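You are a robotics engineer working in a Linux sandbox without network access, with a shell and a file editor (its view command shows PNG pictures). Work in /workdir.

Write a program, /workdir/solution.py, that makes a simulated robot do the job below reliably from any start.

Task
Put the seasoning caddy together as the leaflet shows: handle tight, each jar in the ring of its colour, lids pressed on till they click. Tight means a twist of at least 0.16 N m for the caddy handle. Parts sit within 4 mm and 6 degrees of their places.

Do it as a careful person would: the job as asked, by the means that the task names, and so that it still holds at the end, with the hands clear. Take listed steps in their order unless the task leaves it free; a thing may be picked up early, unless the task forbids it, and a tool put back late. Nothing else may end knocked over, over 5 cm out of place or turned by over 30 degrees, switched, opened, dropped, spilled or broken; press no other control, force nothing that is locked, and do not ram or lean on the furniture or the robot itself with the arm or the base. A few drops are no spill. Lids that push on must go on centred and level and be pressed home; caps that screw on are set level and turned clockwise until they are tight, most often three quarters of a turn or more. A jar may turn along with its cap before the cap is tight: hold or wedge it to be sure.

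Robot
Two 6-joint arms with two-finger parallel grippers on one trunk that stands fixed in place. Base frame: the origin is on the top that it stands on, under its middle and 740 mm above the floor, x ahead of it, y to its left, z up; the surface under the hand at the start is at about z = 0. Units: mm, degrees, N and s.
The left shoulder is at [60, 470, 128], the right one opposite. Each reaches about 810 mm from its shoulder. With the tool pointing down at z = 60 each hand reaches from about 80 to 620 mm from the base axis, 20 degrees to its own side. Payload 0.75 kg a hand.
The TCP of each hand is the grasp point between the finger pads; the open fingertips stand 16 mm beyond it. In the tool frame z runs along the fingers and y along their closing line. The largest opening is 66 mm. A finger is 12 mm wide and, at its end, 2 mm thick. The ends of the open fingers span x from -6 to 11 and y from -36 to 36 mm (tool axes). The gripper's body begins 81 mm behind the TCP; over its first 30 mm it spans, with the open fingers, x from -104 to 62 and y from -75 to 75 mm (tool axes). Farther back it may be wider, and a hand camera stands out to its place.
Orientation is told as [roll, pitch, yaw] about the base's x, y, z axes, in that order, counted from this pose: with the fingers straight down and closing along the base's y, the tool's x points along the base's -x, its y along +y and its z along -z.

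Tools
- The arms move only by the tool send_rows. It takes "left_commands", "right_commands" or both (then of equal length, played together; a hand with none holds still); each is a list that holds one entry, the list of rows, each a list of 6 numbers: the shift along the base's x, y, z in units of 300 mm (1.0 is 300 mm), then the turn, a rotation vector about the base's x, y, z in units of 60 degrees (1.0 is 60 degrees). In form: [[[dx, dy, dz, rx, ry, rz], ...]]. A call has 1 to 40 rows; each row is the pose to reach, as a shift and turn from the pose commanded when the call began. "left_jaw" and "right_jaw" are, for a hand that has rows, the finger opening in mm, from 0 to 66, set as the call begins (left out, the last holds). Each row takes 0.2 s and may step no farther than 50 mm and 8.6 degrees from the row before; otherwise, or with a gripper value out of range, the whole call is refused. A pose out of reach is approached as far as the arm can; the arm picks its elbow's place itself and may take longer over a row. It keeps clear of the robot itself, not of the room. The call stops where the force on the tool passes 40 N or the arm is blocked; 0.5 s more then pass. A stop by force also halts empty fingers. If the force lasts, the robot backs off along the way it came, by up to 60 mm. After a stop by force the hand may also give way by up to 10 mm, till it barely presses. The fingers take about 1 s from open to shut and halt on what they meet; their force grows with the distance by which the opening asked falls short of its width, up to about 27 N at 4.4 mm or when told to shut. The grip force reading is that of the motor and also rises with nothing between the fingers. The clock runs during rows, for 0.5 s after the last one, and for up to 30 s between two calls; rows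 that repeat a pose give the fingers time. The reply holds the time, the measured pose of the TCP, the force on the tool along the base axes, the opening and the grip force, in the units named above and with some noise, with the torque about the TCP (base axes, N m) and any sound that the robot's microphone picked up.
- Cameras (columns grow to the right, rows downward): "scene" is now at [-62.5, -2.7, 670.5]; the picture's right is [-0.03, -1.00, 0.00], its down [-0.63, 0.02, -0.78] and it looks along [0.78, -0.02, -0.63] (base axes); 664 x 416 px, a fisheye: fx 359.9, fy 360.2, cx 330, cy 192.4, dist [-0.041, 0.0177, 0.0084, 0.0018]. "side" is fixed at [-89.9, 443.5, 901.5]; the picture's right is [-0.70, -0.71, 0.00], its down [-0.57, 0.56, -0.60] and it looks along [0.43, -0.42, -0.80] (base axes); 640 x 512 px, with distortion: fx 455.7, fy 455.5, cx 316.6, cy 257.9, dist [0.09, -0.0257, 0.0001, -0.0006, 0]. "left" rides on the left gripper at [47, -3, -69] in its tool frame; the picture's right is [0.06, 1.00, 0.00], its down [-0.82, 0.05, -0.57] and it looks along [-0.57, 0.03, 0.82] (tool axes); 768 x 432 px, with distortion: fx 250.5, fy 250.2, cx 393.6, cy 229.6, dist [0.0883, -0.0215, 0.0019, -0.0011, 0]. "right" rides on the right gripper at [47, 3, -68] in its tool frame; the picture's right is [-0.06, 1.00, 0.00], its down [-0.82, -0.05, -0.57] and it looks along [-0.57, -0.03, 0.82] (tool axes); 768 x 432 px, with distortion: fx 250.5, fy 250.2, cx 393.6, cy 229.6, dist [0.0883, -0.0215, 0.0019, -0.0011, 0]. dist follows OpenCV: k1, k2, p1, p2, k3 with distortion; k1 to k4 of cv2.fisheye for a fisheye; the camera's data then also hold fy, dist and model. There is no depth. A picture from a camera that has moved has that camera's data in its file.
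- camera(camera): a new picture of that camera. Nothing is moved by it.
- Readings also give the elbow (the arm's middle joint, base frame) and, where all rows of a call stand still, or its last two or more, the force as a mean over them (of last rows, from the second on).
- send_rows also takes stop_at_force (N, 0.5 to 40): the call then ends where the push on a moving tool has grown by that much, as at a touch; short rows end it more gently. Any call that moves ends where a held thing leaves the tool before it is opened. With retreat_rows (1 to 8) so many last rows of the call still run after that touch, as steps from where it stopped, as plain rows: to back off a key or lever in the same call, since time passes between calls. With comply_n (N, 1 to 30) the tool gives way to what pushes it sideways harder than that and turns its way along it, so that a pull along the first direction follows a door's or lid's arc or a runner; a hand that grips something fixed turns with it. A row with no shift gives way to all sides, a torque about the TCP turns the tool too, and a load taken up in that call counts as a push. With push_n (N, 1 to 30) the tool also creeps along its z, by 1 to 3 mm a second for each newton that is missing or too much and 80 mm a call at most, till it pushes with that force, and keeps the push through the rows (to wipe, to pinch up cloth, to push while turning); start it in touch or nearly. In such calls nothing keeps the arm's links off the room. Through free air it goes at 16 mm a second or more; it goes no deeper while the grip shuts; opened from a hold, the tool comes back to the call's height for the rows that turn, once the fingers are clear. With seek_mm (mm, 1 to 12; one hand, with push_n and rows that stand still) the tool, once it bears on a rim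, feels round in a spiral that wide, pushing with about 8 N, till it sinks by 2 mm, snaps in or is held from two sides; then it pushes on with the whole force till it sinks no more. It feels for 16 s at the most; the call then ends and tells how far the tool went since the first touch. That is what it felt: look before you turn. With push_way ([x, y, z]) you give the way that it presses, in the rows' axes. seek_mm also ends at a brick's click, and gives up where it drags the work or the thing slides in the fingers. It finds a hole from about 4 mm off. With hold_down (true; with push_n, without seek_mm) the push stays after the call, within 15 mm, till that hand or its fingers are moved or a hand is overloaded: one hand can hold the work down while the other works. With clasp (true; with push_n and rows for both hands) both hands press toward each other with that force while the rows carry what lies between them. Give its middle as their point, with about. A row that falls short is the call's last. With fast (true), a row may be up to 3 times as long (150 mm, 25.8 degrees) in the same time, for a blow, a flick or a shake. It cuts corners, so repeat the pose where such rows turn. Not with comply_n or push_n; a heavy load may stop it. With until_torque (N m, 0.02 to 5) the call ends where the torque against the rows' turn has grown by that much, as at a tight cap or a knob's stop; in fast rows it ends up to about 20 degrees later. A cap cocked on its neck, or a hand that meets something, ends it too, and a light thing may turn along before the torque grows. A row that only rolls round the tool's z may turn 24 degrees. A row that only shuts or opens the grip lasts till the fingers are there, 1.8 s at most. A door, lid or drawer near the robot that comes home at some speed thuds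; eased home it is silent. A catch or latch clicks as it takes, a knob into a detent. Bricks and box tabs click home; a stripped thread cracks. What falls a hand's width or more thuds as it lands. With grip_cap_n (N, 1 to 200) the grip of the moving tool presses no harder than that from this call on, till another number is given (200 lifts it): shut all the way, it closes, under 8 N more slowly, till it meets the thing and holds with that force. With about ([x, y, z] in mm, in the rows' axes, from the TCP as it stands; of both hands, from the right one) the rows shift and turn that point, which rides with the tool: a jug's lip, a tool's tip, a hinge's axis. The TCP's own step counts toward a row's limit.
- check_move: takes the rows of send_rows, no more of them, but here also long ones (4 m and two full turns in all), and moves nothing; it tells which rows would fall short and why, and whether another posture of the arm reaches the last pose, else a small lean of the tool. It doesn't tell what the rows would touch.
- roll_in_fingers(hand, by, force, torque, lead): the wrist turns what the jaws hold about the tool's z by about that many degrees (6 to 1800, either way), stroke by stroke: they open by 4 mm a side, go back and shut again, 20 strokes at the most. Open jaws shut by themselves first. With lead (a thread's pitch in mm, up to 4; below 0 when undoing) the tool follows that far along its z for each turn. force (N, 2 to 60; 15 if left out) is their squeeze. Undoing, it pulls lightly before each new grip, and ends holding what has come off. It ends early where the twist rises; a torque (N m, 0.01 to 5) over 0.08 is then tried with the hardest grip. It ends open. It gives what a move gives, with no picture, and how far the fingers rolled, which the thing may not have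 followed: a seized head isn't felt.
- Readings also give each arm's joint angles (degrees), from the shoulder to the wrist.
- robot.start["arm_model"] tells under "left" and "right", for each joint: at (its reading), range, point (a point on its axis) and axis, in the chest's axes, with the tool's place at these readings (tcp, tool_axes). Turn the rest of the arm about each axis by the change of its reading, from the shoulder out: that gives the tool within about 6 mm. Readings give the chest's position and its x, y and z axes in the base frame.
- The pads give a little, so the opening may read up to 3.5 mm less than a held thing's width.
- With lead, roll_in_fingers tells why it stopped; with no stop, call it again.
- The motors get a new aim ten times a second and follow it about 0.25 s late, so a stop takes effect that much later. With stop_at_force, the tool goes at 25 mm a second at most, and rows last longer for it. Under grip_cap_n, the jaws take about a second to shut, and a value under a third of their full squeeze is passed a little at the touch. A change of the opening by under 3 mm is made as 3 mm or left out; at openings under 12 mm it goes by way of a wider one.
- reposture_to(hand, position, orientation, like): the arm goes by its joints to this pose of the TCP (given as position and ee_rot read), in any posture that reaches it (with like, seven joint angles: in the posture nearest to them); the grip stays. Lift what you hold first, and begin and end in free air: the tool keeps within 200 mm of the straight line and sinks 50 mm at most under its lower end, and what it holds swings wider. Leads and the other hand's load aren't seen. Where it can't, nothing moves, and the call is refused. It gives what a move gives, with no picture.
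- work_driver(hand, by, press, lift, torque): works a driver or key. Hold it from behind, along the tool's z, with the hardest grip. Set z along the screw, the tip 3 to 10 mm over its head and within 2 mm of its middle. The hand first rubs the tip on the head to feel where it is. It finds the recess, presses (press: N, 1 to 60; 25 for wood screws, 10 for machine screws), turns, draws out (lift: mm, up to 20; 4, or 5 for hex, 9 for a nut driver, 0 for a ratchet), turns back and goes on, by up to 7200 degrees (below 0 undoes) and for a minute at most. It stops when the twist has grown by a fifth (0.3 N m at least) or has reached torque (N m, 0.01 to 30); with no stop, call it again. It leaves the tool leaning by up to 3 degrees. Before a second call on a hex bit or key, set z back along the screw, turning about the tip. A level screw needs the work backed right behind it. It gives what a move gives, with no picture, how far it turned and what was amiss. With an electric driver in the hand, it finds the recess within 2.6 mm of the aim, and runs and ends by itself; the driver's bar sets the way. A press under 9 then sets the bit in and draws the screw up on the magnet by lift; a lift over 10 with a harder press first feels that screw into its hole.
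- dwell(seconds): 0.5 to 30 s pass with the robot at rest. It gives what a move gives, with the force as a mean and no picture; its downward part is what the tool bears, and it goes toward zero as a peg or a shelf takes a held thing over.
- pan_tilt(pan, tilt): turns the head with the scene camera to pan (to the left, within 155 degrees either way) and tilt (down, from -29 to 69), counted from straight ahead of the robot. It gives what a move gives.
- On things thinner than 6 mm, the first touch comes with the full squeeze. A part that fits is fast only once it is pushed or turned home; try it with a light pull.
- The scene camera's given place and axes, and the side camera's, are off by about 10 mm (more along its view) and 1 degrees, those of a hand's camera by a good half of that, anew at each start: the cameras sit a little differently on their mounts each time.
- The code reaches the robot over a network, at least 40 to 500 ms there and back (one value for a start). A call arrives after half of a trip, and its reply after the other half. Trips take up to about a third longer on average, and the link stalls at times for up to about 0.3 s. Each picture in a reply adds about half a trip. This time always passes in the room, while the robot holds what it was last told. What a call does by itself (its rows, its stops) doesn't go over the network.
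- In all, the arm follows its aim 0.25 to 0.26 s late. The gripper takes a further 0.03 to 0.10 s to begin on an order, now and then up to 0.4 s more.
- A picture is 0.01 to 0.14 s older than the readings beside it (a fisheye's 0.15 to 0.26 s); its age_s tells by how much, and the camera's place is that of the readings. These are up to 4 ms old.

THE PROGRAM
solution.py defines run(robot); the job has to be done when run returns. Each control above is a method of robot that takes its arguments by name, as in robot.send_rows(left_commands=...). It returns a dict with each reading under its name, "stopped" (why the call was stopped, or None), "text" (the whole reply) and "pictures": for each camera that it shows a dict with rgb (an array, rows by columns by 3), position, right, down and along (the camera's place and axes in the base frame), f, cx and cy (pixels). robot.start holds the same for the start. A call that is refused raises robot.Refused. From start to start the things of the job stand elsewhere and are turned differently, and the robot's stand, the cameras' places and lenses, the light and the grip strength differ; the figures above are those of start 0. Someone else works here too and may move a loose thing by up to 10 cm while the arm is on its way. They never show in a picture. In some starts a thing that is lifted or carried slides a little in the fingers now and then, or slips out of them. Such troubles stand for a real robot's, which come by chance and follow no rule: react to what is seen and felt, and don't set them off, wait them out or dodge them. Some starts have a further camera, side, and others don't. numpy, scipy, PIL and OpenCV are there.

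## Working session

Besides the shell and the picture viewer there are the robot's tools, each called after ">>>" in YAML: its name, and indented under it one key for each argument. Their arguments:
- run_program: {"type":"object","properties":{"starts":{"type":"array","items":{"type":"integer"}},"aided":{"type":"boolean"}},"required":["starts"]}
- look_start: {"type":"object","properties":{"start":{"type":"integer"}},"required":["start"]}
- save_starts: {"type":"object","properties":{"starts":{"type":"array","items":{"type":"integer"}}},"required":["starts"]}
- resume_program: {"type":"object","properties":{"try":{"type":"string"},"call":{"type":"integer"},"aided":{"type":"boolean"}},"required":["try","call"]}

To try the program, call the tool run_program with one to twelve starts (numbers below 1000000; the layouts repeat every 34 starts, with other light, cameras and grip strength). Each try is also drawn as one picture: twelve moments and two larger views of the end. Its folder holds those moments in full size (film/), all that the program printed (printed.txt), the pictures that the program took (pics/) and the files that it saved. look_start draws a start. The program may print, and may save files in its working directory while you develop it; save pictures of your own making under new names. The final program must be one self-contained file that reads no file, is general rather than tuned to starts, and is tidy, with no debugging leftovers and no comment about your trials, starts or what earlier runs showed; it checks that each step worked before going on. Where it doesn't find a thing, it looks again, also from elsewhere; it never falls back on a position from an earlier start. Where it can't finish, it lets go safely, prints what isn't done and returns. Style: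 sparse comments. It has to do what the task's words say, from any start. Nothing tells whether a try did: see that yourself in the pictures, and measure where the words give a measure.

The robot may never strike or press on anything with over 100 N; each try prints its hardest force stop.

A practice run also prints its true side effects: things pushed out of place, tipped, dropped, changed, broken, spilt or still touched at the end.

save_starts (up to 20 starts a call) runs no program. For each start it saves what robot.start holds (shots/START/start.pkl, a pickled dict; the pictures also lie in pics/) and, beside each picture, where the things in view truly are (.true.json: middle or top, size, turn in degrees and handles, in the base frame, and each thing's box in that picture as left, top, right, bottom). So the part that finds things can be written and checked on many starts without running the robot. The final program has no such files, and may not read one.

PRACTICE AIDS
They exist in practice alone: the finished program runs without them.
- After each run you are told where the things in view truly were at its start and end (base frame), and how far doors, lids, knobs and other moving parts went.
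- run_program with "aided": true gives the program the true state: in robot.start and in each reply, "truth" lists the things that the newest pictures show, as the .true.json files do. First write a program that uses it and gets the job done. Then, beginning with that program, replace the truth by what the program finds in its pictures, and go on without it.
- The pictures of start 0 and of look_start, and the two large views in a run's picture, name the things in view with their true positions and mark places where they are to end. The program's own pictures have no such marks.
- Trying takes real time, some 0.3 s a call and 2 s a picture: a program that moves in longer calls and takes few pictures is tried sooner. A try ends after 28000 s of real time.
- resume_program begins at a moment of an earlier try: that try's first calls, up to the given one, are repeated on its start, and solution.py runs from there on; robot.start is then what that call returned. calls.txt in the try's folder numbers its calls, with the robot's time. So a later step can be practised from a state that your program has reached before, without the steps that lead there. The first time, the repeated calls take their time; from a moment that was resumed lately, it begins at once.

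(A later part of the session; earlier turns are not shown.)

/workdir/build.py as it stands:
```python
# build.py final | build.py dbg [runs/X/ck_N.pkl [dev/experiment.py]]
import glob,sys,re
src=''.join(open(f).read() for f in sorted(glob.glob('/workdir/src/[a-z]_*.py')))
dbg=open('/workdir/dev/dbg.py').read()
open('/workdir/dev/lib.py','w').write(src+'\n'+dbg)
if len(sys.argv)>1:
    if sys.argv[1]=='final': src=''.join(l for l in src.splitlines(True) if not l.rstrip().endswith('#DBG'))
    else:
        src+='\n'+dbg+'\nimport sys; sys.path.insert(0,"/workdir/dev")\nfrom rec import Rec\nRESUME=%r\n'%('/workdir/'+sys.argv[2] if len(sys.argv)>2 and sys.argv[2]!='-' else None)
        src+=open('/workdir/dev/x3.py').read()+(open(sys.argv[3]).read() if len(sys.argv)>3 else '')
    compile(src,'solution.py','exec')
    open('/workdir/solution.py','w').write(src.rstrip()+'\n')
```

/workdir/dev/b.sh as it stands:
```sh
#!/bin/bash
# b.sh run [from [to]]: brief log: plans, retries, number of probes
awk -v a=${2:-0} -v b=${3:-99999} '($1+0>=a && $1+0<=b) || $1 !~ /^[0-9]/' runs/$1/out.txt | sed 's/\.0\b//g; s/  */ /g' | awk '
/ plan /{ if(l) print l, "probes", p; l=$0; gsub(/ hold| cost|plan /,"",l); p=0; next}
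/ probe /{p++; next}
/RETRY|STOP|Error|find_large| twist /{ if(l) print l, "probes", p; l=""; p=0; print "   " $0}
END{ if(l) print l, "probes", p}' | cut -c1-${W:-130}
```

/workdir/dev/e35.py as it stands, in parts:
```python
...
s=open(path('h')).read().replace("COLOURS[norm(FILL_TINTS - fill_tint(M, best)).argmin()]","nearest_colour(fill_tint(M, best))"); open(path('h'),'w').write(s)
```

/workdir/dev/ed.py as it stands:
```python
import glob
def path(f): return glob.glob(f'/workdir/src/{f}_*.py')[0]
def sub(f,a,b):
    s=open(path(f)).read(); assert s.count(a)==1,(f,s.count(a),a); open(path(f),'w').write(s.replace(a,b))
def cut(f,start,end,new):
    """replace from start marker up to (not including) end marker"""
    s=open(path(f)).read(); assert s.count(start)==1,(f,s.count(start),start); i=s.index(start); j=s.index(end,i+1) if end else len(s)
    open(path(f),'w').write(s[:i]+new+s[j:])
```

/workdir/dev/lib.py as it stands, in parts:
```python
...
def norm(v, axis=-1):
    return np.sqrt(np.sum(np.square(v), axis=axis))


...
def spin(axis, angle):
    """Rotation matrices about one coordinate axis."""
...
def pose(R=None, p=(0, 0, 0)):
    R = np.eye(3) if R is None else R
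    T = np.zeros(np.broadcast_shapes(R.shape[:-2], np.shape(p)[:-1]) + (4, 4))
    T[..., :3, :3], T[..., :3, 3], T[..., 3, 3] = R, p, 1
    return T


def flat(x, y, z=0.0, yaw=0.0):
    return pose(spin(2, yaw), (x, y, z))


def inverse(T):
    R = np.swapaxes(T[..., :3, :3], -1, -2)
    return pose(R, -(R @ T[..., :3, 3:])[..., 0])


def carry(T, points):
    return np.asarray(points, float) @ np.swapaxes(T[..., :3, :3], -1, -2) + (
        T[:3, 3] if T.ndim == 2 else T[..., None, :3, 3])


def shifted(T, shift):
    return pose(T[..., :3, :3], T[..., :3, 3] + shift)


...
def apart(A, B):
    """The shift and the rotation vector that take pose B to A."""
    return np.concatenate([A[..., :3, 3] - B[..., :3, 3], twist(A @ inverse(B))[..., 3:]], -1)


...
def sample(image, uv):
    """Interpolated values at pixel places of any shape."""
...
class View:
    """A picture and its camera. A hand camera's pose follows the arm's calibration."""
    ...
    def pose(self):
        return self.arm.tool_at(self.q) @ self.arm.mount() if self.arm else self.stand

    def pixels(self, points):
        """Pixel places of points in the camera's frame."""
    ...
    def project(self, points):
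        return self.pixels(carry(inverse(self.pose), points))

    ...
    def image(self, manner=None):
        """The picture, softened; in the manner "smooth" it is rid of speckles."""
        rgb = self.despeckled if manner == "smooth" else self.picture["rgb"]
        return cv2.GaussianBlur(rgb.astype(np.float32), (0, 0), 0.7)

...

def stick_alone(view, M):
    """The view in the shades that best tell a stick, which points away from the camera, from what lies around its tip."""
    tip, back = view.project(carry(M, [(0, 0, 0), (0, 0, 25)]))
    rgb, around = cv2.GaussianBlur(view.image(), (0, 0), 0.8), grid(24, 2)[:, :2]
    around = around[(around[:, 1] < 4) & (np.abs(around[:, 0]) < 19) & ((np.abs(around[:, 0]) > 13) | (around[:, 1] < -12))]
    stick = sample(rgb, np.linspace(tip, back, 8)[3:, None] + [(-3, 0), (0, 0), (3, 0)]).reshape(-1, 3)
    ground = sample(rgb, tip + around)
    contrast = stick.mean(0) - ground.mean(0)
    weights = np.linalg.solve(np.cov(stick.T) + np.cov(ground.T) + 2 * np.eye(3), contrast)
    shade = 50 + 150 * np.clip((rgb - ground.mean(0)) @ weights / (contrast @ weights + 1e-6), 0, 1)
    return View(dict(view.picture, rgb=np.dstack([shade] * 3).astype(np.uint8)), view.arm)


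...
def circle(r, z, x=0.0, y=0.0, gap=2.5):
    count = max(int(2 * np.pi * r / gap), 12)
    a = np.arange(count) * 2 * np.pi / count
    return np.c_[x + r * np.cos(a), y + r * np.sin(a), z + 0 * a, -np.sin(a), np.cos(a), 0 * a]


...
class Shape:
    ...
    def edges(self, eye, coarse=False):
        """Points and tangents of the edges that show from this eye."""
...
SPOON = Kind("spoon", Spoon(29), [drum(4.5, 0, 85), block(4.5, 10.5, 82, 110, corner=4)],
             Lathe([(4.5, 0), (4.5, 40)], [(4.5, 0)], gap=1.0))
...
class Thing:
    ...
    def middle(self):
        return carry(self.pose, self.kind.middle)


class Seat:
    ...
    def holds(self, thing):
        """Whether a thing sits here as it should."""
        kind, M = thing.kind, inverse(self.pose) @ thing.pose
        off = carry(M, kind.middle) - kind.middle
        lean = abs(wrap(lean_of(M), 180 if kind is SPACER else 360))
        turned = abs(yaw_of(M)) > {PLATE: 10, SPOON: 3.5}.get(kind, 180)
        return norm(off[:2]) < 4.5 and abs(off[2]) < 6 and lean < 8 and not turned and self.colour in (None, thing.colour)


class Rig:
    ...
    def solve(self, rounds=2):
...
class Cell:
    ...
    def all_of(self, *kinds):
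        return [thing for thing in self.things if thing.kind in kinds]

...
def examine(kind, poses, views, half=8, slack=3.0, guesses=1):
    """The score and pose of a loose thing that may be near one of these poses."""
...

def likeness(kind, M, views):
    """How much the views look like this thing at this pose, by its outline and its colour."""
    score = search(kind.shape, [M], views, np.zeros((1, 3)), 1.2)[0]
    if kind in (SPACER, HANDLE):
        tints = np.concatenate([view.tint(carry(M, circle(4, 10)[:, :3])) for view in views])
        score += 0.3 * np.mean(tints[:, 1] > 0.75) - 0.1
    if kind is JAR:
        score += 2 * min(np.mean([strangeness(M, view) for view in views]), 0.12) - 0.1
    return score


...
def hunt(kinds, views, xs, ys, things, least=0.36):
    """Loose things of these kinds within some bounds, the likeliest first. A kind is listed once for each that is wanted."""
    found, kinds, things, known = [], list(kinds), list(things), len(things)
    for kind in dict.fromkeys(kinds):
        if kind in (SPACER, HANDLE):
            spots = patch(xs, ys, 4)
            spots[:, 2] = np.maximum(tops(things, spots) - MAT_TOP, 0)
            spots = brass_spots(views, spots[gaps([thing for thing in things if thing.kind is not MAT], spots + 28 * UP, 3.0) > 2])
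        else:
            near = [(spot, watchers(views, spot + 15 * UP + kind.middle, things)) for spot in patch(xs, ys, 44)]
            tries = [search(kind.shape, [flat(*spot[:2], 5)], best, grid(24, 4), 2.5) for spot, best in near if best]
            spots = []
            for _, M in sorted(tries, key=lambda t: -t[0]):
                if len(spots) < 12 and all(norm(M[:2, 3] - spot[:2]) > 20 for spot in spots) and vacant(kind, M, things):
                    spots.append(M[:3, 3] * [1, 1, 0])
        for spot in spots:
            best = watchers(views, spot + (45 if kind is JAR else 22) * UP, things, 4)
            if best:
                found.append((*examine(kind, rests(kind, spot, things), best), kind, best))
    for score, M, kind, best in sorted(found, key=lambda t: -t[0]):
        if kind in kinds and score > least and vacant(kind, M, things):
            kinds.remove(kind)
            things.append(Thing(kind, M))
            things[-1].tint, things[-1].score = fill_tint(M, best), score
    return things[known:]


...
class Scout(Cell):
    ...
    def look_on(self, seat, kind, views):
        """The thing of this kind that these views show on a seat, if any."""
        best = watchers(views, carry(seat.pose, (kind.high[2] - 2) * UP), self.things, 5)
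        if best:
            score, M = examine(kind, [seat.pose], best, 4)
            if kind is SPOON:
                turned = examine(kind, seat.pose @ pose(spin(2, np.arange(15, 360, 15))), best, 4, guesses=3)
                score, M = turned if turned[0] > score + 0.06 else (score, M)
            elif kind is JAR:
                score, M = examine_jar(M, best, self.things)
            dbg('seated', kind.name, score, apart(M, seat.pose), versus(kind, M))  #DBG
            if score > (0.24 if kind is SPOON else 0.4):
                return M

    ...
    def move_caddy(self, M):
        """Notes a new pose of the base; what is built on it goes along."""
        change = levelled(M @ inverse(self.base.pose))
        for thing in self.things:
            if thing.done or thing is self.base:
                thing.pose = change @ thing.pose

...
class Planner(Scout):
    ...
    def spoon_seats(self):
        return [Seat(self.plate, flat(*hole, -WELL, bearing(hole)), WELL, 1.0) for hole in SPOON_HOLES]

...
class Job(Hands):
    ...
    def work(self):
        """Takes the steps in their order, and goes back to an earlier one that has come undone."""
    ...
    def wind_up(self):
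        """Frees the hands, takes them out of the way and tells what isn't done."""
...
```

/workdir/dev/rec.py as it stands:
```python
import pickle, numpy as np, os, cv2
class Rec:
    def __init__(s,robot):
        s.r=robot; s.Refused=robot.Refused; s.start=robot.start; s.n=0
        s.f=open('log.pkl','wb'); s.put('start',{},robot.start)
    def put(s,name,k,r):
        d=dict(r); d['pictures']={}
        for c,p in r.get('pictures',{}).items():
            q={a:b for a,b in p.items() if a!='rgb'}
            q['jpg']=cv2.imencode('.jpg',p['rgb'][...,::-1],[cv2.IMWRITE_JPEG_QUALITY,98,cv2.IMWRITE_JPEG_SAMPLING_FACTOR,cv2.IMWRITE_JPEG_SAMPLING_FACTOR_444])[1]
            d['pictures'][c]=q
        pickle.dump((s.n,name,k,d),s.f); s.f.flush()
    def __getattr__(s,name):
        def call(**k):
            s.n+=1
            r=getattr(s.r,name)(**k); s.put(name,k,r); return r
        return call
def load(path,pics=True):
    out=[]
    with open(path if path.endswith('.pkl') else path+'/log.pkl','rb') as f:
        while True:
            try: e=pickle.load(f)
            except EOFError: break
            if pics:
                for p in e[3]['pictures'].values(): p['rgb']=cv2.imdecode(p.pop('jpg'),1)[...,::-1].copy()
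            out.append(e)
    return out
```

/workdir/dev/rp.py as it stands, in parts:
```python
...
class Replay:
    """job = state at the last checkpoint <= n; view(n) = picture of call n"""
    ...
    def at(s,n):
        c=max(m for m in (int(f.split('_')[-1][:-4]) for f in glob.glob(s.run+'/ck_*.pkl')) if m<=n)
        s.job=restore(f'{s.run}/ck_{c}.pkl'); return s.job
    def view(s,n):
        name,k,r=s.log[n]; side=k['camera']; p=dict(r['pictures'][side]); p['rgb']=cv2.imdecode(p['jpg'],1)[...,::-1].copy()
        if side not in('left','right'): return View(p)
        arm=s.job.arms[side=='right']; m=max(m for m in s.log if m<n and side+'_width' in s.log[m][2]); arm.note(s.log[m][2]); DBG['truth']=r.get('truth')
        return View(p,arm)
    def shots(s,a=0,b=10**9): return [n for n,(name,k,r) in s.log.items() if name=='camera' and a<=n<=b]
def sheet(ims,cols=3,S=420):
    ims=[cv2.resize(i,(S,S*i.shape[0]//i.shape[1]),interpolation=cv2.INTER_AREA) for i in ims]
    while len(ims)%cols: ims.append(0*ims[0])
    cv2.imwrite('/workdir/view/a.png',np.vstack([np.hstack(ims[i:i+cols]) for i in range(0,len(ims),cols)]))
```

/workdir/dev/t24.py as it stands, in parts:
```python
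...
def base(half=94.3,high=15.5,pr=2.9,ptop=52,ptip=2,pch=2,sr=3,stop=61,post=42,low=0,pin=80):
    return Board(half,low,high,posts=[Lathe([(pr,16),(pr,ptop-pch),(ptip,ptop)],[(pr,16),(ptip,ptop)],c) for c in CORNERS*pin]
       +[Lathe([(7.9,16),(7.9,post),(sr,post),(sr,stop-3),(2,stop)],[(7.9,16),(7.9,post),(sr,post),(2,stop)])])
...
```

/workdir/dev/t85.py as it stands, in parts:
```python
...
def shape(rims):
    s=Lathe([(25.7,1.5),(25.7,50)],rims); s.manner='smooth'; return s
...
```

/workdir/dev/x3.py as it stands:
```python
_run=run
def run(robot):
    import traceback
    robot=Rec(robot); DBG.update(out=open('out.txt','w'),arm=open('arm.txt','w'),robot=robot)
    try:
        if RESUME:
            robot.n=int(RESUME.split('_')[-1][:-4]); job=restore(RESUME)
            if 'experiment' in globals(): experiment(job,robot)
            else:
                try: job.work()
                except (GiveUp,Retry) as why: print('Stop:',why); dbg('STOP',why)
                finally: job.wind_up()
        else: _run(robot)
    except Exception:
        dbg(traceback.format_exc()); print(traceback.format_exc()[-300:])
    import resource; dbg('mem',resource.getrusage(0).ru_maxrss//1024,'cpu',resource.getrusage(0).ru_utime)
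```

```bash
cd /workdir && for r in runs/041_*; do echo "== $r snaps $(grep -c 'press.*snap' $r/out.txt) | $(cat $r/printed.txt | head -3 | tr '\n' ' ')"; grep "RETRY\|jar?\|stray\|second look" $r/out.txt | cut -c1-150; done; grep -n "seated spoon\|DONE spoon\|plan spoon" runs/041_start144/out.txt | cut -c1-170
```

```text
== runs/041_start136 snaps 4 | 
81    jar? 0.64/0.60/0 0.63/0.59/0 0.63/0.59/0 0.63/0.59/0 0.63/0.59/0 0.63/0.59/0 0.63/0.59/0 level 0.60 T[-2.9 2.1 -0.7] tilt 0/0
== runs/041_start140 snaps 4 | 
90    jar? 0.67/0.67/16 0.67/0.67/16 0.67/0.67/16 0.67/0.67/16 0.67/0.67/16 0.67/0.67/16 0.66/0.66/16 level 0.51 T[-5.6 -2.9 0.4] tilt 16/16
96    jar? 0.61/0.61/19 0.61/0.61/19 0.61/0.61/19 0.61/0.61/19 0.60/0.61/19 0.60/0.61/19 0.60/0.61/19 level 0.39 T[-6.4 -3.5 -1.0] tilt 19/19
== runs/041_start141 snaps 4 | 
95    jar? 0.68/0.68/14 0.68/0.68/14 0.68/0.68/14 0.68/0.68/15 0.68/0.68/14 0.68/0.68/14 0.68/0.68/14 level 0.51 T[-0.3 -5.9 0] tilt 14/14
101    jar? 0.59/0.56/0 0.59/0.57/0 0.59/0.57/0 0.59/0.57/0 0.59/0.57/0 0.53/0.49/0 0.53/0.53/0 level 0.57 T[-4.4 -3.4 -2.0] tilt 0/0
158 RETRY the spacer is not where it was thought to be
457 RETRY the hand was stopped: stopped in row 5 (right hand): the held thing left the tool; the commanded pose is now the measured one
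459 RETRY the jar has slipped out of the fingers
== runs/041_start144 snaps 4 | 
83    jar? 0.60/0.56/0 0.56/0.57/0 0.50/0.51/9 0.49/0.51/8 0.49/0.51/9 0.48/0.51/9 0.47/0.43/0 level 0.57 T[-1.9 -0.3 -1.7] tilt 0/0
== runs/041_start147 snaps 4 | 
80    jar? 0.56/0.52/0 0.56/0.52/0 0.50/0.50/6 0.49/0.49/7 0.48/0.51/7 0.48/0.44/0 0.48/0.44/0 level 0.52 T[1.8 3.5 0.2] tilt 0/0
== runs/041_start148 snaps 4 | 
84    jar? 0.57/0.53/0 0.57/0.53/0 0.57/0.53/0 0.57/0.53/0 0.57/0.53/0 0.57/0.53/0 0.57/0.53/0 level 0.53 T[-2.8 -3.3 -0.7] tilt 0/0
== runs/041_start156 snaps 4 | 
84    jar? 0.73/0.73/16 0.73/0.73/16 0.72/0.72/16 0.72/0.72/16 0.72/0.72/16 0.70/0.70/15 0.70/0.70/15 level 0.57 T[-1.2 -2.6 1.4] tilt 16/15
90    jar? 0.62/0.58/0 0.62/0.58/0 0.62/0.58/0 0.61/0.57/0 0.54/0.50/0 0.53/0.49/0 0.52/0.48/0 level 0.58 T[-2.7 -3.2 0.3] tilt 0/0
146 RETRY the hand was stopped: stopped in row 5 (left hand): the held thing left the tool; the commanded pose is now the measured one
148 RETRY the spacer has slipped out of the fingers
== runs/041_start167 snaps 4 | 
88    jar? 0.69/0.65/0 0.69/0.65/0 0.68/0.64/0 0.68/0.64/0 0.68/0.64/0 0.67/0.63/0 0.66/0.62/0 level 0.65 T[4.3 7.2 1.5] tilt 0/0
94    jar? 0.58/0.54/0 0.58/0.54/0 0.58/0.54/0 0.58/0.54/0 0.58/0.54/0 0.56/0.52/0 0.56/0.52/0 level 0.54 T[5.9 3.7 1.6] tilt 0/0
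176 RETRY the hand was stopped: stopped in row 5 (left hand): the held thing left the tool; the commanded pose is now the measured one
178 RETRY the spacer has slipped out of the fingers
436 RETRY the hand was stopped: stopped in row 5 (right hand): the held thing left the tool; the commanded pose is now the measured one
438 RETRY the jar has slipped out of the fingers
22:77 seated spoon 0.69 [1.1 -2.3 0.5 -1.4 -0.9 0.2] T[-0.4 -1.9 0.4] tilt 2/0 yaw -0.2
23:77 seated spoon 0.62 [-0.2 2.0 -0.9 1.1 -0.3 2.9] T[-0.7 0 -0.9] tilt 1/0 yaw 2.5
24:77 seated spoon 0.59 [-0.2 0.1 -0.7 -0.3 -0.3 0.6] T[-0.3 -0.5 -0.7] tilt 0/0 yaw 0.3
25:77 seated spoon 0.56 [-1.3 3.9 0.9 1.6 0.6 0.1] T[-0.2 1.5 0.8] tilt 2/0 yaw -0.2
315:569 plan spoon [420 -180 64.3] 0.43 right hold 4 cost 12.00 0.00 0.00 to [281 2.3 18.6] 0.00 False
334:595 seated spoon 0.50 [-0.4 -0.2 0 1.2 -1.1 -1.1] T[0.7 1.0 0.2] tilt 2/2 yaw -0.7
335:595 plan spoon [279 1.0 73.2] 1.68 left hold 4 cost 0.04 0.04 0.00 to [295 150 18.1] 0.00 True
353:621 seated spoon 0.58 [-0.4 -0.5 0 0.4 0 -0.1] T[1.9 1.0 0.2] tilt 0/0 yaw -0.7
354:621 DONE spoon [-0.4 -0.5 0] 1089.90 1047.50
355:621 plan spoon [419 -250 64.1] 1.17 right hold 7 cost 2.47 0.01 0.00 to [362 68.9 18.2] 0.00 True
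375:649 seated spoon 0.50 [0.4 -1.2 0 -1.4 0.1 7.0] T[0.8 0.1 -0.2] tilt 1/0 yaw 10.5
376:649 plan spoon [362 69.1 72.8] 1.40 left hold 4 cost 0.00 0.00 0.00 to [214 83.4 17.8] 0.00 True
393:674 seated spoon 0.57 [0.7 2.5 0 0.7 -0.8 -2.6] T[2.2 3.3 0] tilt 1/0 yaw 4.8
394:674 DONE spoon [0.7 2.5 0] 1187.60 1145.30
395:674 plan spoon [420 -322 65.4] 1.68 right hold 7 cost 2.76 0.02 0.00 to [362 68.9 18.0] 0.00 True
415:702 seated spoon 0.43 [0.7 -1.1 0 -0.9 0.1 7.7] T[0.8 -0.4 -0.2] tilt 1/0 yaw 8.2
416:702 plan spoon [362 68.6 72.8] 0.87 left hold 4 cost 0.00 0.00 0.00 to [280 2.5 17.8] 0.00 True
432:726 seated spoon 0.56 [-2.7 -0.5 0 -0.1 1.1 -6.9] T[-0.1 1.2 -0.3] tilt 1/0 yaw -0.5
433:726 plan spoon [279 2.2 72.7] 1.11 left hold 13 cost 0.00 0.00 0.00 to [361 69.0 17.7] 0.00 True
449:749 seated spoon 0.57 [0.4 0.8 0 -0.1 0.2 -0.5] T[1.1 0.9 -0.4] tilt 0/0 yaw -1.0
450:749 DONE spoon [0.4 0.8 0] 1323.80 1244.90
451:749 plan spoon [420 -108 65.8] 1.70 right hold 13 cost 0.01 0.01 0.00 to [281 2.5 17.6] 0.00 True
471:777 seated spoon 0.66 [1.6 1.4 0 0.7 -0.7 -0.5] T[1.2 0.8 -0.2] tilt 1/0 yaw -0.1
472:777 DONE spoon [1.6 1.4 0] 1328.20 1370.30
```

```bash
cd /workdir && cat > dev/t116.py <<'EOF'
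import glob,re,numpy as np
rows=[]
for r in sorted(glob.glob('runs/03[236]_*')+glob.glob('runs/041_*')):
    for l in open(r+'/out.txt'):
        m=re.match(r'(\d+) seated spoon (\S+) \[(.*?)\] T\[(.*?)\] tilt (\S+) yaw (\S+)',l)
        if m and int(m[1])>300:
            est=float(m[3].split()[5]); err=float(m[6]); rows.append((r[5:],int(m[1]),float(m[2]),est,err,est-err))
e=np.array([r[2:] for r in rows])
print(len(e),'err rms %.1f'%np.sqrt(np.mean(e[:,2]**2)),'true rms %.1f'%np.sqrt(np.mean(e[:,3]**2)))
for r in rows:
    if abs(r[4])>2.5 or abs(r[5])>3.5: print('%s %d score %.2f est %.1f err %.1f true %.1f'%r)
EOF
python3 dev/t116.py; cat dev/mix2.py
```

```text
140 err rms 2.3 true rms 21.2
032_start52 585 score 0.36 est 8.0 err 8.7 true -0.7
032_start52 661 score 0.64 est -5.8 err -0.2 true -5.6
032_start53 613 score 0.48 est 177.0 err -4.2 true 181.2
032_start53 639 score 0.53 est -172.0 err 0.2 true -172.2
032_start53 715 score 0.59 est -9.5 err -9.3 true -0.2
032_start56 636 score 0.35 est 4.3 err 3.4 true 0.9
032_start56 685 score 0.34 est -3.3 err -4.1 true 0.8
033_start66 692 score 0.65 est -4.6 err -4.5 true -0.1
036_start129 677 score 0.51 est -3.7 err -3.4 true -0.3
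036_start132 601 score 0.58 est -3.3 err -3.7 true 0.4
041_start136 690 score 0.49 est -3.9 err -3.1 true -0.8
041_start144 649 score 0.50 est 7.0 err 10.5 true -3.5
041_start144 674 score 0.57 est -2.6 err 4.8 true -7.4
041_start144 702 score 0.43 est 7.7 err 8.2 true -0.5
041_start144 726 score 0.56 est -6.9 err -0.5 true -6.4
041_start147 627 score 0.37 est 5.2 err 6.4 true -1.2
041_start147 653 score 0.36 est 4.0 err 9.1 true -5.1
041_start147 680 score 0.58 est -4.9 err 0.3 true -5.2
041_start148 645 score 0.32 est 7.1 err 6.7 true 0.4
041_start148 670 score 0.36 est 3.0 err 4.4 true -1.4
import sys,cv2,glob,numpy as np
ims=[]
for a in sys.argv[1:]:
    r,ns=a.split(':')
    for n in ns.split(','):
        tag=''.join(c for c in n if c.isalpha()); n=int(''.join(c for c in n if c.isdigit()))
        ims+=[cv2.imread(f) for f in sorted(glob.glob(f'/workdir/runs/{r}/ov_{n:04d}_{tag}*'))]
ims=[cv2.resize(i,(450,450),interpolation=cv2.INTER_AREA) for i in ims]
while len(ims)%3: ims.append(0*ims[0])
cv2.imwrite('/workdir/view/a.png',np.vstack([np.hstack(ims[i:i+3]) for i in range(0,len(ims),3)]))
```

```bash
cd /workdir && cat > dev/t117.py <<'EOF'
from rp import *
cases=[('041_start144',649),('041_start144',674),('041_start144',702),('041_start147',627),('041_start147',653),('041_start148',645),('032_start52',585),('032_start53',715),('041_start144',777)]
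ims=[]
for run,n in cases:
    R=Replay(run,n); job=R.job
    m=max(R.shots(0,n)); v=R.view(m)
    sp=min(job.all_of(SPOON),key=lambda t:norm(t.middle[:2]-v.pose[:2,3])+1000*(t.seat is None or t.seat.on is not job.plate))
    eye=carry(inverse(sp.seat.pose),v.pose[:3,3]); print(run,n,m,'eye',eye.round(),apart(sp.pose,sp.seat.pose).round(1))
    c=v.project(carry(sp.pose,[0,0,96.])); S=32
    im=cv2.getRectSubPix(v.picture['rgb'],(2*S+1,2*S+1),tuple(map(float,c)))[...,::-1]; k=420/(2*S+1)
    im=cv2.resize(im,(420,420),interpolation=cv2.INTER_CUBIC)
    T=inverse(v.pose)@sp.pose
    for uv in v.pixels(carry(T,SPOON.shape.edges(inverse(T)[:3,3])[0])): cv2.circle(im,tuple(((uv-c+S+.5)*k).astype(int).tolist()),1,(255,255,0),-1)
    ims.append(im)
sheet(ims,3,420)
EOF
python3 dev/t117.py
```

```text
041_start144 649 649 eye [-22. -66. 244.] [ 0.4 -1.2  0.  -1.4  0.1  7. ]
041_start144 674 674 eye [  2.   4. 266.] [ 0.7  2.5  0.   0.7 -0.8 -2.6]
041_start144 702 702 eye [-21. -68. 245.] [ 0.7 -1.1  0.  -0.9  0.1  7.7]
041_start147 627 627 eye [ -2. -40. 261.] [ 2.8  0.  -0.  -1.4 -1.6  5.2]
041_start147 653 653 eye [ -1. -38. 259.] [ 1.8  2.6  0.  -1.  -1.   4. ]
041_start148 645 645 eye [ -2. -38. 261.] [ 0.9  3.8 -0.   0.6 -0.4  7.1]
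032_start52 585 585 eye [ -2.  -3. 260.] [ 3.2 -2.1 -0.   0.9  1.4  8. ]
032_start53 715 715 eye [  4. -10. 268.] [-1.2  3.1 -0.   1.3  0.6 -9.5]
041_start144 777 777 eye [  2.  -2. 264.] [ 1.6  1.4  0.   0.7 -0.7 -0.5]
```

View /workdir/view/a.png

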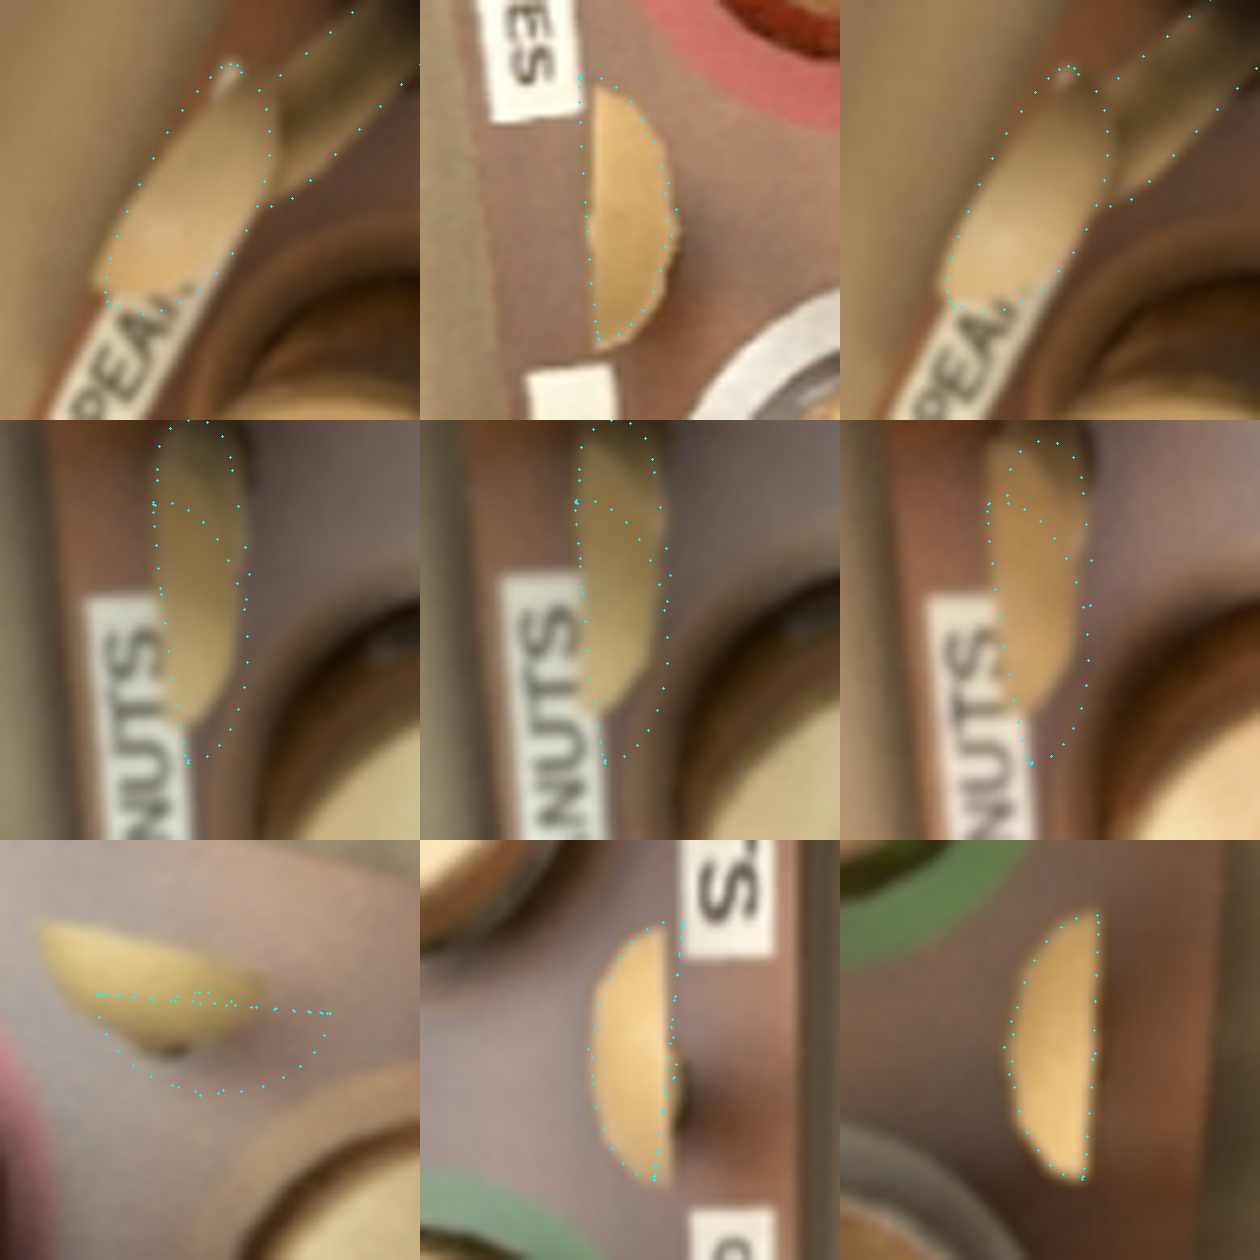

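```bash
cd /workdir && grep -n "def versus" -A 22 dev/dbg.py; cat > dev/t118.py <<'EOF'
from rp import *
import re,pickle
data=[]
for r in sorted(glob.glob('runs/03[236]_*')+glob.glob('runs/041_*')):
    R=None
    for l in open(r+'/out.txt'):
        m=re.match(r'\d+ plan spoon .* to \[(.*?)\]',l)
        if m: to=np.array(m[1].split(),float)
        m=re.match(r'(\d+) seated spoon (\S+) \[(.*?)\] T\[(.*?)\] tilt (\S+) yaw (\S+)',l)
        if m and int(m[1])>300:
            n=int(m[1])
            try:
                R=R or Replay(r,n); job=R.at(n)
            except Exception as e: print(r,e); break
            v=R.view(max(R.shots(0,n))); seat=min(job.spoon_seats(),key=lambda s:norm(s.pose[:3,3]-to))
            est=float(m[3].split()[5]); err=float(m[6])
            if abs(est)>30: continue
            p=dict(v.picture); p.pop('jpg',None)
            data.append(dict(run=r[5:],n=n,pic=p,C=v.pose,free=v.free,seat=seat.pose,true=est-err,err=err,plate=job.plate.pose))
pickle.dump(data,open('/tmp/spoons.pkl','wb')); print(len(data))
EOF
python3 dev/t118.py
```

```text
40:def versus(kind,M):
41-    t=DBG.get('truth')
42-    if not t: return ''
43-    t=t['things'] if isinstance(t,dict) else t
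44-    c=carry(M,[0,0,(kind.low[2]+kind.high[2])/2]); t=[x for x in t if x['name'].endswith(TNAME[kind.name])]
45-    if not t: return 'T?'
46-    x=min(t,key=lambda x:norm(c-x['centre']))
47-    return 'T'+_fmt(c-x['centre'])+f" tilt {lean_of(M):.0f}/{x['tilt']}"+(f" yaw {wrap(yaw_of(M)-x['yaw'],90):.1f}" if kind.name in('base','plate','spoon') else '')
138
```

```bash
cd /workdir && cat > dev/t119.py <<'EOF'
from rp import *
import pickle
data=pickle.load(open('/tmp/spoons.pkl','rb'))
def mk(d,rgb):
    v=View(dict(d['pic'],rgb=rgb)); v.stand=d['C']; v.free=d['free'].copy(); return v
def chan(rgb,w,gain,off): 
    s=np.clip(off+gain*(rgb.astype(np.float32)@np.float32(w)),0,255); return np.dstack([s]*3).astype(np.uint8)
def lda(d):
    v=mk(d,d['pic']['rgb']); rgb=v.image()
    M=d['seat']
    inside=sample(rgb,v.project(carry(M,np.array([(x,y,98) for x in(-1,1) for y in (-5,-2,0,2,5)],float))))
    around=sample(rgb,v.project(carry(M,np.vstack([circle(r,96)[:,:3] for r in (15,19)]))))
    c=np.median(inside,0)-around.mean(0)
    w=np.linalg.solve(np.cov(inside.T)+np.cov(around.T)+2*np.eye(3),c)
    s=50+150*np.clip((d['pic']['rgb']-around.mean(0))@w/(c@w+1e-6),0,1.3)
    return np.dstack([s]*3).astype(np.uint8)
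variants={'rgb':lambda d:d['pic']['rgb'],'g-b':lambda d:chan(d['pic']['rgb'],(0,1,-1),2.5,30),'rg-b':lambda d:chan(d['pic']['rgb'],(.5,.5,-1),2,20),'lda':lda}
res={}
for name,f in variants.items():
    out=[]
    for d in data:
        s,M=examine(SPOON,[d['seat']],[mk(d,f(d))],4); a=apart(M,d['seat']); out.append((s,a[5]-d['true']))
    out=np.array(out); res[name]=out
    print(name,'score min %.2f med %.2f'%(out[:,0].min(),np.median(out[:,0])),'rms %.2f'%np.sqrt(np.mean(out[:,1]**2)),'>3:',(abs(out[:,1])>3).sum(),np.sort(abs(out[:,1]))[-8:].round(1),flush=True)
for i,d in enumerate(data):
    if max(abs(r[i,1]) for r in res.values())>3.5: print(d['run'],d['n'],'true %.1f'%d['true'],carry(inverse(d['seat']),d['C'][:3,3]).round(),*['%s %.2f %.1f |'%(k,*r[i]) for k,r in res.items()])
EOF
python3 dev/t119.py
```

```text
rgb score min 0.15 med 0.56 rms 1.82 >3: 14 [4.4 4.9 5.2 5.4 6.3 6.6 7.2 8.9]
g-b score min 0.30 med 0.59 rms 1.35 >3: 4 [2.6 2.6 2.6 2.9 3.6 4.  7.7 7.7]
rg-b score min 0.30 med 0.58 rms 1.74 >3: 8 [ 3.3  3.6  4.1  4.2  6.3  7.4  8.3 10.6]
lda score min 0.33 med 0.60 rms 1.58 >3: 8 [3.1 4.  4.6 4.6 5.2 5.4 7.2 7.7]
032_start52 585 true -0.7 [ -2.  -3. 260.] rgb 0.30 5.4 | g-b 0.63 0.9 | rg-b 0.63 0.9 | lda 0.62 2.0 |
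032_start52 610 true -1.7 [  5.  -3. 262.] rgb 0.50 -3.8 | g-b 0.59 -0.2 | rg-b 0.57 0.4 | lda 0.60 0.0 |
032_start52 686 true 0.3 [  2. -41. 262.] rgb 0.44 -1.5 | g-b 0.30 3.6 | rg-b 0.30 3.6 | lda 0.35 5.4 |
032_start53 715 true -0.2 [  4. -10. 268.] rgb 0.52 -3.6 | g-b 0.59 0.6 | rg-b 0.57 -0.0 | lda 0.60 0.1 |
032_start56 636 true 0.9 [ -1.  -4. 267.] rgb 0.37 6.6 | g-b 0.61 -0.6 | rg-b 0.60 -0.4 | lda 0.61 -0.2 |
032_start56 711 true -0.1 [ -0.  -5. 267.] rgb 0.51 -5.2 | g-b 0.52 0.6 | rg-b 0.58 0.1 | lda 0.50 -0.8 |
033_start48 688 true -1.1 [ 52.  -8. 258.] rgb 0.48 0.3 | g-b 0.46 -0.8 | rg-b 0.49 -4.1 | lda 0.53 -3.1 |
036_start105 588 true 0.5 [  3.   5. 265.] rgb 0.56 -0.6 | g-b 0.51 -1.4 | rg-b 0.54 -0.7 | lda 0.34 -4.6 |
036_start105 597 true 0.5 [-32. -55. 255.] rgb 0.15 -0.5 | g-b 0.52 -1.9 | rg-b 0.59 -4.2 | lda 0.64 0.6 |
036_start105 675 true 0.5 [ 61.   8. 259.] rgb 0.58 -0.3 | g-b 0.60 -0.5 | rg-b 0.59 -0.1 | lda 0.60 -4.0 |
036_start132 601 true 0.4 [  4.  -4. 264.] rgb 0.57 -3.7 | g-b 0.55 -0.2 | rg-b 0.58 -1.0 | lda 0.59 -0.2 |
041_start136 615 true -0.9 [ 10.  40. 264.] rgb 0.56 0.2 | g-b 0.55 0.5 | rg-b 0.65 -7.4 | lda 0.64 -7.2 |
041_start140 634 true 0.7 [ 10.  39. 261.] rgb 0.49 -1.1 | g-b 0.56 -7.7 | rg-b 0.60 -8.3 | lda 0.59 -7.7 |
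041_start140 659 true 0.7 [  1.   5. 264.] rgb 0.58 -0.9 | g-b 0.61 -1.9 | rg-b 0.56 -1.9 | lda 0.59 -4.6 |
041_start140 709 true -0.3 [ 11.  39. 260.] rgb 0.49 0.2 | g-b 0.56 -7.7 | rg-b 0.60 -6.3 | lda 0.61 -5.2 |
041_start144 595 true -0.4 [ 56.  -7. 258.] rgb 0.50 -0.8 | g-b 0.34 -4.0 | rg-b 0.50 1.7 | lda 0.41 -0.5 |
041_start144 674 true -7.4 [  2.   4. 266.] rgb 0.57 4.9 | g-b 0.64 -0.2 | rg-b 0.64 0.1 | lda 0.58 -0.0 |
041_start144 702 true -0.5 [-21. -68. 245.] rgb 0.31 4.2 | g-b 0.40 1.1 | rg-b 0.35 1.9 | lda 0.33 0.0 |
041_start144 749 true 0.5 [ -3.  -2. 269.] rgb 0.57 -1.0 | g-b 0.54 -0.4 | rg-b 0.36 -10.6 | lda 0.62 -0.9 |
041_start147 627 true -1.2 [ -2. -40. 261.] rgb 0.34 6.3 | g-b 0.53 0.6 | rg-b 0.45 -0.9 | lda 0.62 -0.3 |
041_start147 653 true -5.1 [ -1. -38. 259.] rgb 0.34 8.9 | g-b 0.54 2.6 | rg-b 0.48 1.3 | lda 0.63 1.7 |
041_start148 645 true 0.4 [ -2. -38. 261.] rgb 0.30 7.2 | g-b 0.57 -1.0 | rg-b 0.53 -0.6 | lda 0.50 -1.1 |
041_start148 670 true -1.4 [  1. -40. 261.] rgb 0.36 4.4 | g-b 0.53 2.6 | rg-b 0.56 3.3 | lda 0.52 2.4 |
```

```bash
cd /workdir && cat > dev/t120.py <<'EOF'
exec(open('dev/t119.py').read().split("variants=")[0])
def gb(d,g=2.5): return chan(d['pic']['rgb'],(0,1,-1),g,30)
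def mix(d,k):
    rgb=d['pic']['rgb'].astype(np.float32); y=np.clip(30+2.5*(rgb[...,1]-rgb[...,2]),0,255)
    return np.dstack([y,y,60+k*rgb[...,0]]).clip(0,255).astype(np.uint8)
variants={'both':lambda d:[mk(d,d['pic']['rgb']),mk(d,gb(d))],'mix.5':lambda d:[mk(d,mix(d,.5))],'mix.75':lambda d:[mk(d,mix(d,.75))]}
res={}
for name,f in variants.items():
    out=[]
    for d in data:
        vs=f(d); s,M=examine(SPOON,[d['seat']],vs,4,3.0 if len(vs)==1 else np.array([3,3,.15,1,1,3.])); a=apart(M,d['seat']); out.append((s,a[5]-d['true']))
    out=np.array(out); res[name]=out
    print(name,'score min %.2f med %.2f'%(out[:,0].min(),np.median(out[:,0])),'rms %.2f'%np.sqrt(np.mean(out[:,1]**2)),'>3:',(abs(out[:,1])>3).sum(),np.sort(abs(out[:,1]))[-8:].round(1),flush=True)
for i,d in enumerate(data):
    if max(abs(r[i,1]) for r in res.values())>3: print(d['run'],d['n'],'true %.1f'%d['true'],carry(inverse(d['seat']),d['C'][:3,3]).round(),*['%s %.2f %.1f |'%(k,*r[i]) for k,r in res.items()])
EOF
python3 dev/t120.py
```

```text
both score min 0.37 med 0.63 rms 1.21 >3: 5 [2.3 2.5 2.6 3.  3.5 4.  4.3 8.3]
mix.5 score min 0.34 med 0.60 rms 1.14 >3: 3 [1.9 2.1 2.3 2.4 2.6 3.2 4.2 8.5]
mix.75 score min 0.36 med 0.60 rms 1.18 >3: 4 [1.9 2.2 2.5 2.6 3.3 4.2 4.3 8.4]
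032_start53 715 true -0.2 [  4. -10. 268.] both 0.59 -4.0 | mix.5 0.59 0.3 | mix.75 0.59 0.4 |
036_start132 601 true 0.4 [  4.  -4. 264.] both 0.63 -0.0 | mix.5 0.69 -3.2 | mix.75 0.69 -3.3 |
041_start136 690 true -0.8 [  0.  41. 262.] both 0.64 -3.0 | mix.5 0.61 0.6 | mix.75 0.59 -0.2 |
041_start147 653 true -5.1 [ -1. -38. 259.] both 0.44 8.3 | mix.5 0.45 8.5 | mix.75 0.45 8.4 |
041_start147 680 true -5.2 [ -2. -41. 261.] both 0.52 3.5 | mix.5 0.55 -2.1 | mix.75 0.45 4.3 |
041_start148 670 true -1.4 [  1. -40. 261.] both 0.48 4.3 | mix.5 0.55 4.2 | mix.75 0.55 4.2 |
```

```bash
cd /workdir && cat > dev/e39.py <<'EOF'
from ed import *
sub('c','''def stick_alone(view, M):''','''def yellowed(view):
    """The view with yellow stressed, so that a spoon stands out from the plate and its labels."""
    red, green, blue = view.picture["rgb"].astype(np.float32).transpose(2, 0, 1)
    yellow = np.clip(30 + 2.5 * (green - blue), 0, 255)
    return View(dict(view.picture, rgb=np.dstack([yellow, yellow, 60 + red / 2]).astype(np.uint8)), view.arm)


def stick_alone(view, M):''')
sub('i','''        if best:
            score, M = examine(kind, [seat.pose], best, 4)
''','''        if kind is SPOON and seat.on is self.plate:
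            best = [yellowed(view) for view in best]
        if best:
            score, M = examine(kind, [seat.pose], best, 4)
''')
sub('e','SPOON: 3.5}','SPOON: 4}')
EOF
cd dev && python3 e39.py && cd .. && python3 build.py && cat > dev/t121.py <<'EOF'
exec(open('dev/t119.py').read().split("variants=")[0])
def yel(d):
    v=yellowed(mk(d,d['pic']['rgb'])); v.stand=d['C']; v.free=d['free'].copy(); return v
def look(seat,best):
    score, M = examine(SPOON, [seat], best, 4)
    turned = examine(SPOON, seat @ pose(spin(2, np.arange(15, 360, 15))), best, 4, guesses=3)
    return (turned if turned[0] > score + 0.06 else (score, M)),turned[0]-score
pos,neg,negr=[],[],[]
for i,d in enumerate(data):
    (s,M),g=look(d['seat'],[yel(d)]); pos.append((s,apart(M,d['seat'])[5]-d['true'],g))
    if i%4==0:
        neg.append(look(d['seat']@flat(0,30*(-1)**(i//4)),[yel(d)])[0][0]); negr.append(look(d['seat']@flat(0,30*(-1)**(i//4)),[mk(d,d['pic']['rgb'])])[0][0])
pos=np.array(pos); print(np.sort(pos[:,0])[:8].round(2),np.sort(abs(pos[:,1]))[-8:].round(1),np.sort(pos[:,2])[-8:].round(2)); print(np.sort(neg).round(2)); print(np.sort(negr).round(2))
EOF
python3 dev/t121.py
```

```text
[0.34 0.44 0.47 0.48 0.49 0.49 0.5  0.52] [ 2.1  2.2  2.3  2.3  2.4  3.2  4.2 33.2] [0.06 0.06 0.06 0.06 0.07 0.08 0.09 0.14]
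[0.34 0.35 0.36 0.37 0.37 0.39 0.4  0.4  0.41 0.41 0.41 0.42 0.43 0.43
 0.45 0.46 0.46 0.47 0.49 0.49 0.5  0.51 0.51 0.51 0.51 0.51 0.53 0.53
 0.54 0.54 0.56 0.56 0.57 0.59 0.59]
[0.34 0.37 0.38 0.38 0.39 0.39 0.4  0.4  0.41 0.42 0.42 0.43 0.43 0.43
 0.44 0.44 0.44 0.46 0.47 0.47 0.47 0.47 0.48 0.48 0.48 0.48 0.49 0.5
 0.52 0.53 0.53 0.54 0.54 0.55 0.55]
```

```bash
cd /workdir && cat > dev/t122.py <<'EOF'
exec(open('dev/t121.py').read().split("pos,neg,negr")[0])
def contrast(v,M):
    bowl,around=(sample(v.image(),v.project(carry(M,p)))[:,0] for p in (circle(2.5,98)[:,:3],circle(18,96)[:,:3]))
    return np.median(bowl)-np.percentile(around,40)
pos,neg,flip=[],[],[]
for i,d in enumerate(data):
    v=yel(d); s,M=examine(SPOON,[d['seat']],[v],4); pos.append(contrast(v,M))
    if i%3==0:
        neg.append(contrast(v,look(d['seat']@flat(0,24*(-1)**(i//3)),[v])[0][1]))
        flip.append(look(d['seat']@flat(0,0,0,180),[v])[1])
print(np.sort(pos).round()[:20],np.median(pos)); print(np.sort(neg).round()); print(np.sort(flip).round(2))
EOF
python3 dev/t122.py
```

```text
[15. 48. 49. 52. 54. 55. 55. 56. 56. 60. 60. 61. 62. 62. 62. 62. 63. 63.
 64. 64.] 84.54793
[-44. -39. -35. -34. -28. -26. -26. -26. -26. -25. -25. -22. -21. -20.
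 -20. -20. -19. -17. -15. -11.  -9.  -7.  -3.  -1.  -0.   4.   5.   7.
   8.   9.  10.  11.  11.  13.  16.  16.  20.  23.  24.  24.  26.  27.
  29.  30.  47.  50.]
[0.04 0.05 0.08 0.11 0.11 0.13 0.15 0.16 0.18 0.18 0.2  0.2  0.21 0.21
 0.21 0.21 0.21 0.22 0.22 0.22 0.23 0.24 0.24 0.24 0.25 0.26 0.26 0.26
 0.26 0.27 0.27 0.27 0.27 0.28 0.28 0.28 0.28 0.29 0.29 0.3  0.31 0.31
 0.31 0.33 0.4  0.41]
```

```bash
cd /workdir && cat > dev/e40.py <<'EOF'
from ed import *
sub('i','''        if kind is SPOON and seat.on is self.plate:
            best = [yellowed(view) for view in best]
        if best:
            score, M = examine(kind, [seat.pose], best, 4)
''','''        on_plate = kind is SPOON and seat.on is self.plate
        if best:
            best = [yellowed(view) for view in best] if on_plate else best
            score, M = examine(kind, [seat.pose], best, 4)
''')
sub('i','turned[0] > score + 0.06','turned[0] > score + 0.08')
sub('i','''            if score > (0.24 if kind is SPOON else 0.4):
''','''            if score > (0.24 if kind is SPOON else 0.4) and (not on_plate or max(bowl_contrast(M, view) for view in best) > 12):
''')
sub('h','''def likeness(kind, M, views):''','''def bowl_contrast(M, view):
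    """How much a spoon's bowl stands out in a yellowed view."""
    bowl, around = (sample(view.image(), view.project(carry(M, circle(r, 97)[:, :3])))[:, 0] for r in (2.5, 18))
    return np.median(bowl) - np.percentile(around, 40)


def likeness(kind, M, views):''')
EOF
cd dev && python3 e40.py && cd .. && python3 build.py && grep -h "RETRY\|find_large" runs/02[5-9]*/out.txt runs/03*/out.txt runs/041*/out.txt | sed 's/^[0-9]* //' | cut -c1-60 | sort | uniq -c | sort -rn | head -30; cat dev/x3.py dev/x22.py; ls runs/041_start148/*.pkl | sed 's/.*ck_//;s/.pkl//' | sort -n | tr '\n' ' '; dev/b.sh 041_start148 | grep "plan" | cut -c1-140 | head -20
```

```text
     19 RETRY no hold on the handle gets it to its place
     10 RETRY no free way for the hand
     10 RETRY a handle is missing
      8 RETRY the spacer is not where it was thought to be
      8 RETRY the spacer has slipped out of the fingers
      8 RETRY the jar is not where it was thought to be
      8 RETRY the hand was stopped: stopped in row 5 (left hand): th
      8 RETRY the fingers don't get around the spacer
      7 RETRY there is no room to set down the handle
      7 RETRY the jar has slipped out of the fingers
      7 RETRY the hand was stopped: stopped in row 4 (right hand): t
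      6 RETRY there is no room to set down the lid
      6 RETRY the handle is not where it was thought to be
      5 RETRY the fingers missed the spacer
      4 RETRY the plate is not to be seen
      4 RETRY the hand was stopped: stopped in row 5 (right hand): t
      4 RETRY the fingers missed the lid
      3 RETRY the lid is not where it was thought to be
      3 RETRY the jar doesn't go into its place
      3 RETRY the hand was stopped: stopped in row 1 (left hand): th
      2 RETRY the spoon is not where it was thought to be
      2 RETRY the spoon has slipped out of the fingers
      2 RETRY the spoon doesn't go into its place
      2 RETRY the handle has slipped out of the fingers
      2 RETRY the hand was stopped: stopped in row 8 (right hand): t
      2 RETRY the hand was stopped: stopped in row 2 (right hand): t
      2 RETRY the hand was stopped: stopped in row 2 (left hand): th
      2 RETRY the fingers missed the jar
      2 RETRY the fingers don't get around the jar
      2 RETRY the caddy is not where it was
_run=run
def run(robot):
    import traceback
    robot=Rec(robot); DBG.update(out=open('out.txt','w'),arm=open('arm.txt','w'),robot=robot)
    try:
        if RESUME:
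            robot.n=int(RESUME.split('_')[-1][:-4]); job=restore(RESUME)
            if 'experiment' in globals(): experiment(job,robot)
            else:
                try: job.work()
                except (GiveUp,Retry) as why: print('Stop:',why); dbg('STOP',why)
                finally: job.wind_up()
        else: _run(robot)
    except Exception:
        dbg(traceback.format_exc()); print(traceback.format_exc()[-300:])
    import resource; dbg('mem',resource.getrusage(0).ru_maxrss//1024,'cpu',resource.getrusage(0).ru_utime)
def experiment(job,robot):
    job.grudges={kind: np.zeros((2, len(grip.holds))) for kind, grip in GRIPS.items()}
    steps=job.steps
    Job.steps=lambda self: itertools.islice(steps(),4)
    try: job.work()
    except (GiveUp,Retry) as why: print('Stop:',why); dbg('STOP',why)
    finally: job.wind_up()
runs/041_start148/log 84 107 133 157 181 204 224 370 393 416 439 461 483 501 523 544 571 596 619 645 670 
```

```bash
cd /workdir && cat > dev/x24.py <<'EOF'
def experiment(job,robot):
    job.move_caddy(shifted(job.base.pose @ flat(0,0,0,22),[55,-70,0]))
    job.plate.pose=shifted(job.plate.pose @ flat(0,0,0,-25),[-60,65,0])
    steps=job.steps
    Job.steps=lambda self: itertools.islice(steps(),2)
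    try: job.work()
    except (GiveUp,Retry) as why: print('Stop:',why); dbg('STOP',why)
    finally: job.wind_up()
EOF
python3 build.py dbg runs/041_start148/ck_157.pkl dev/x24.py
```

```text
(no output)
```

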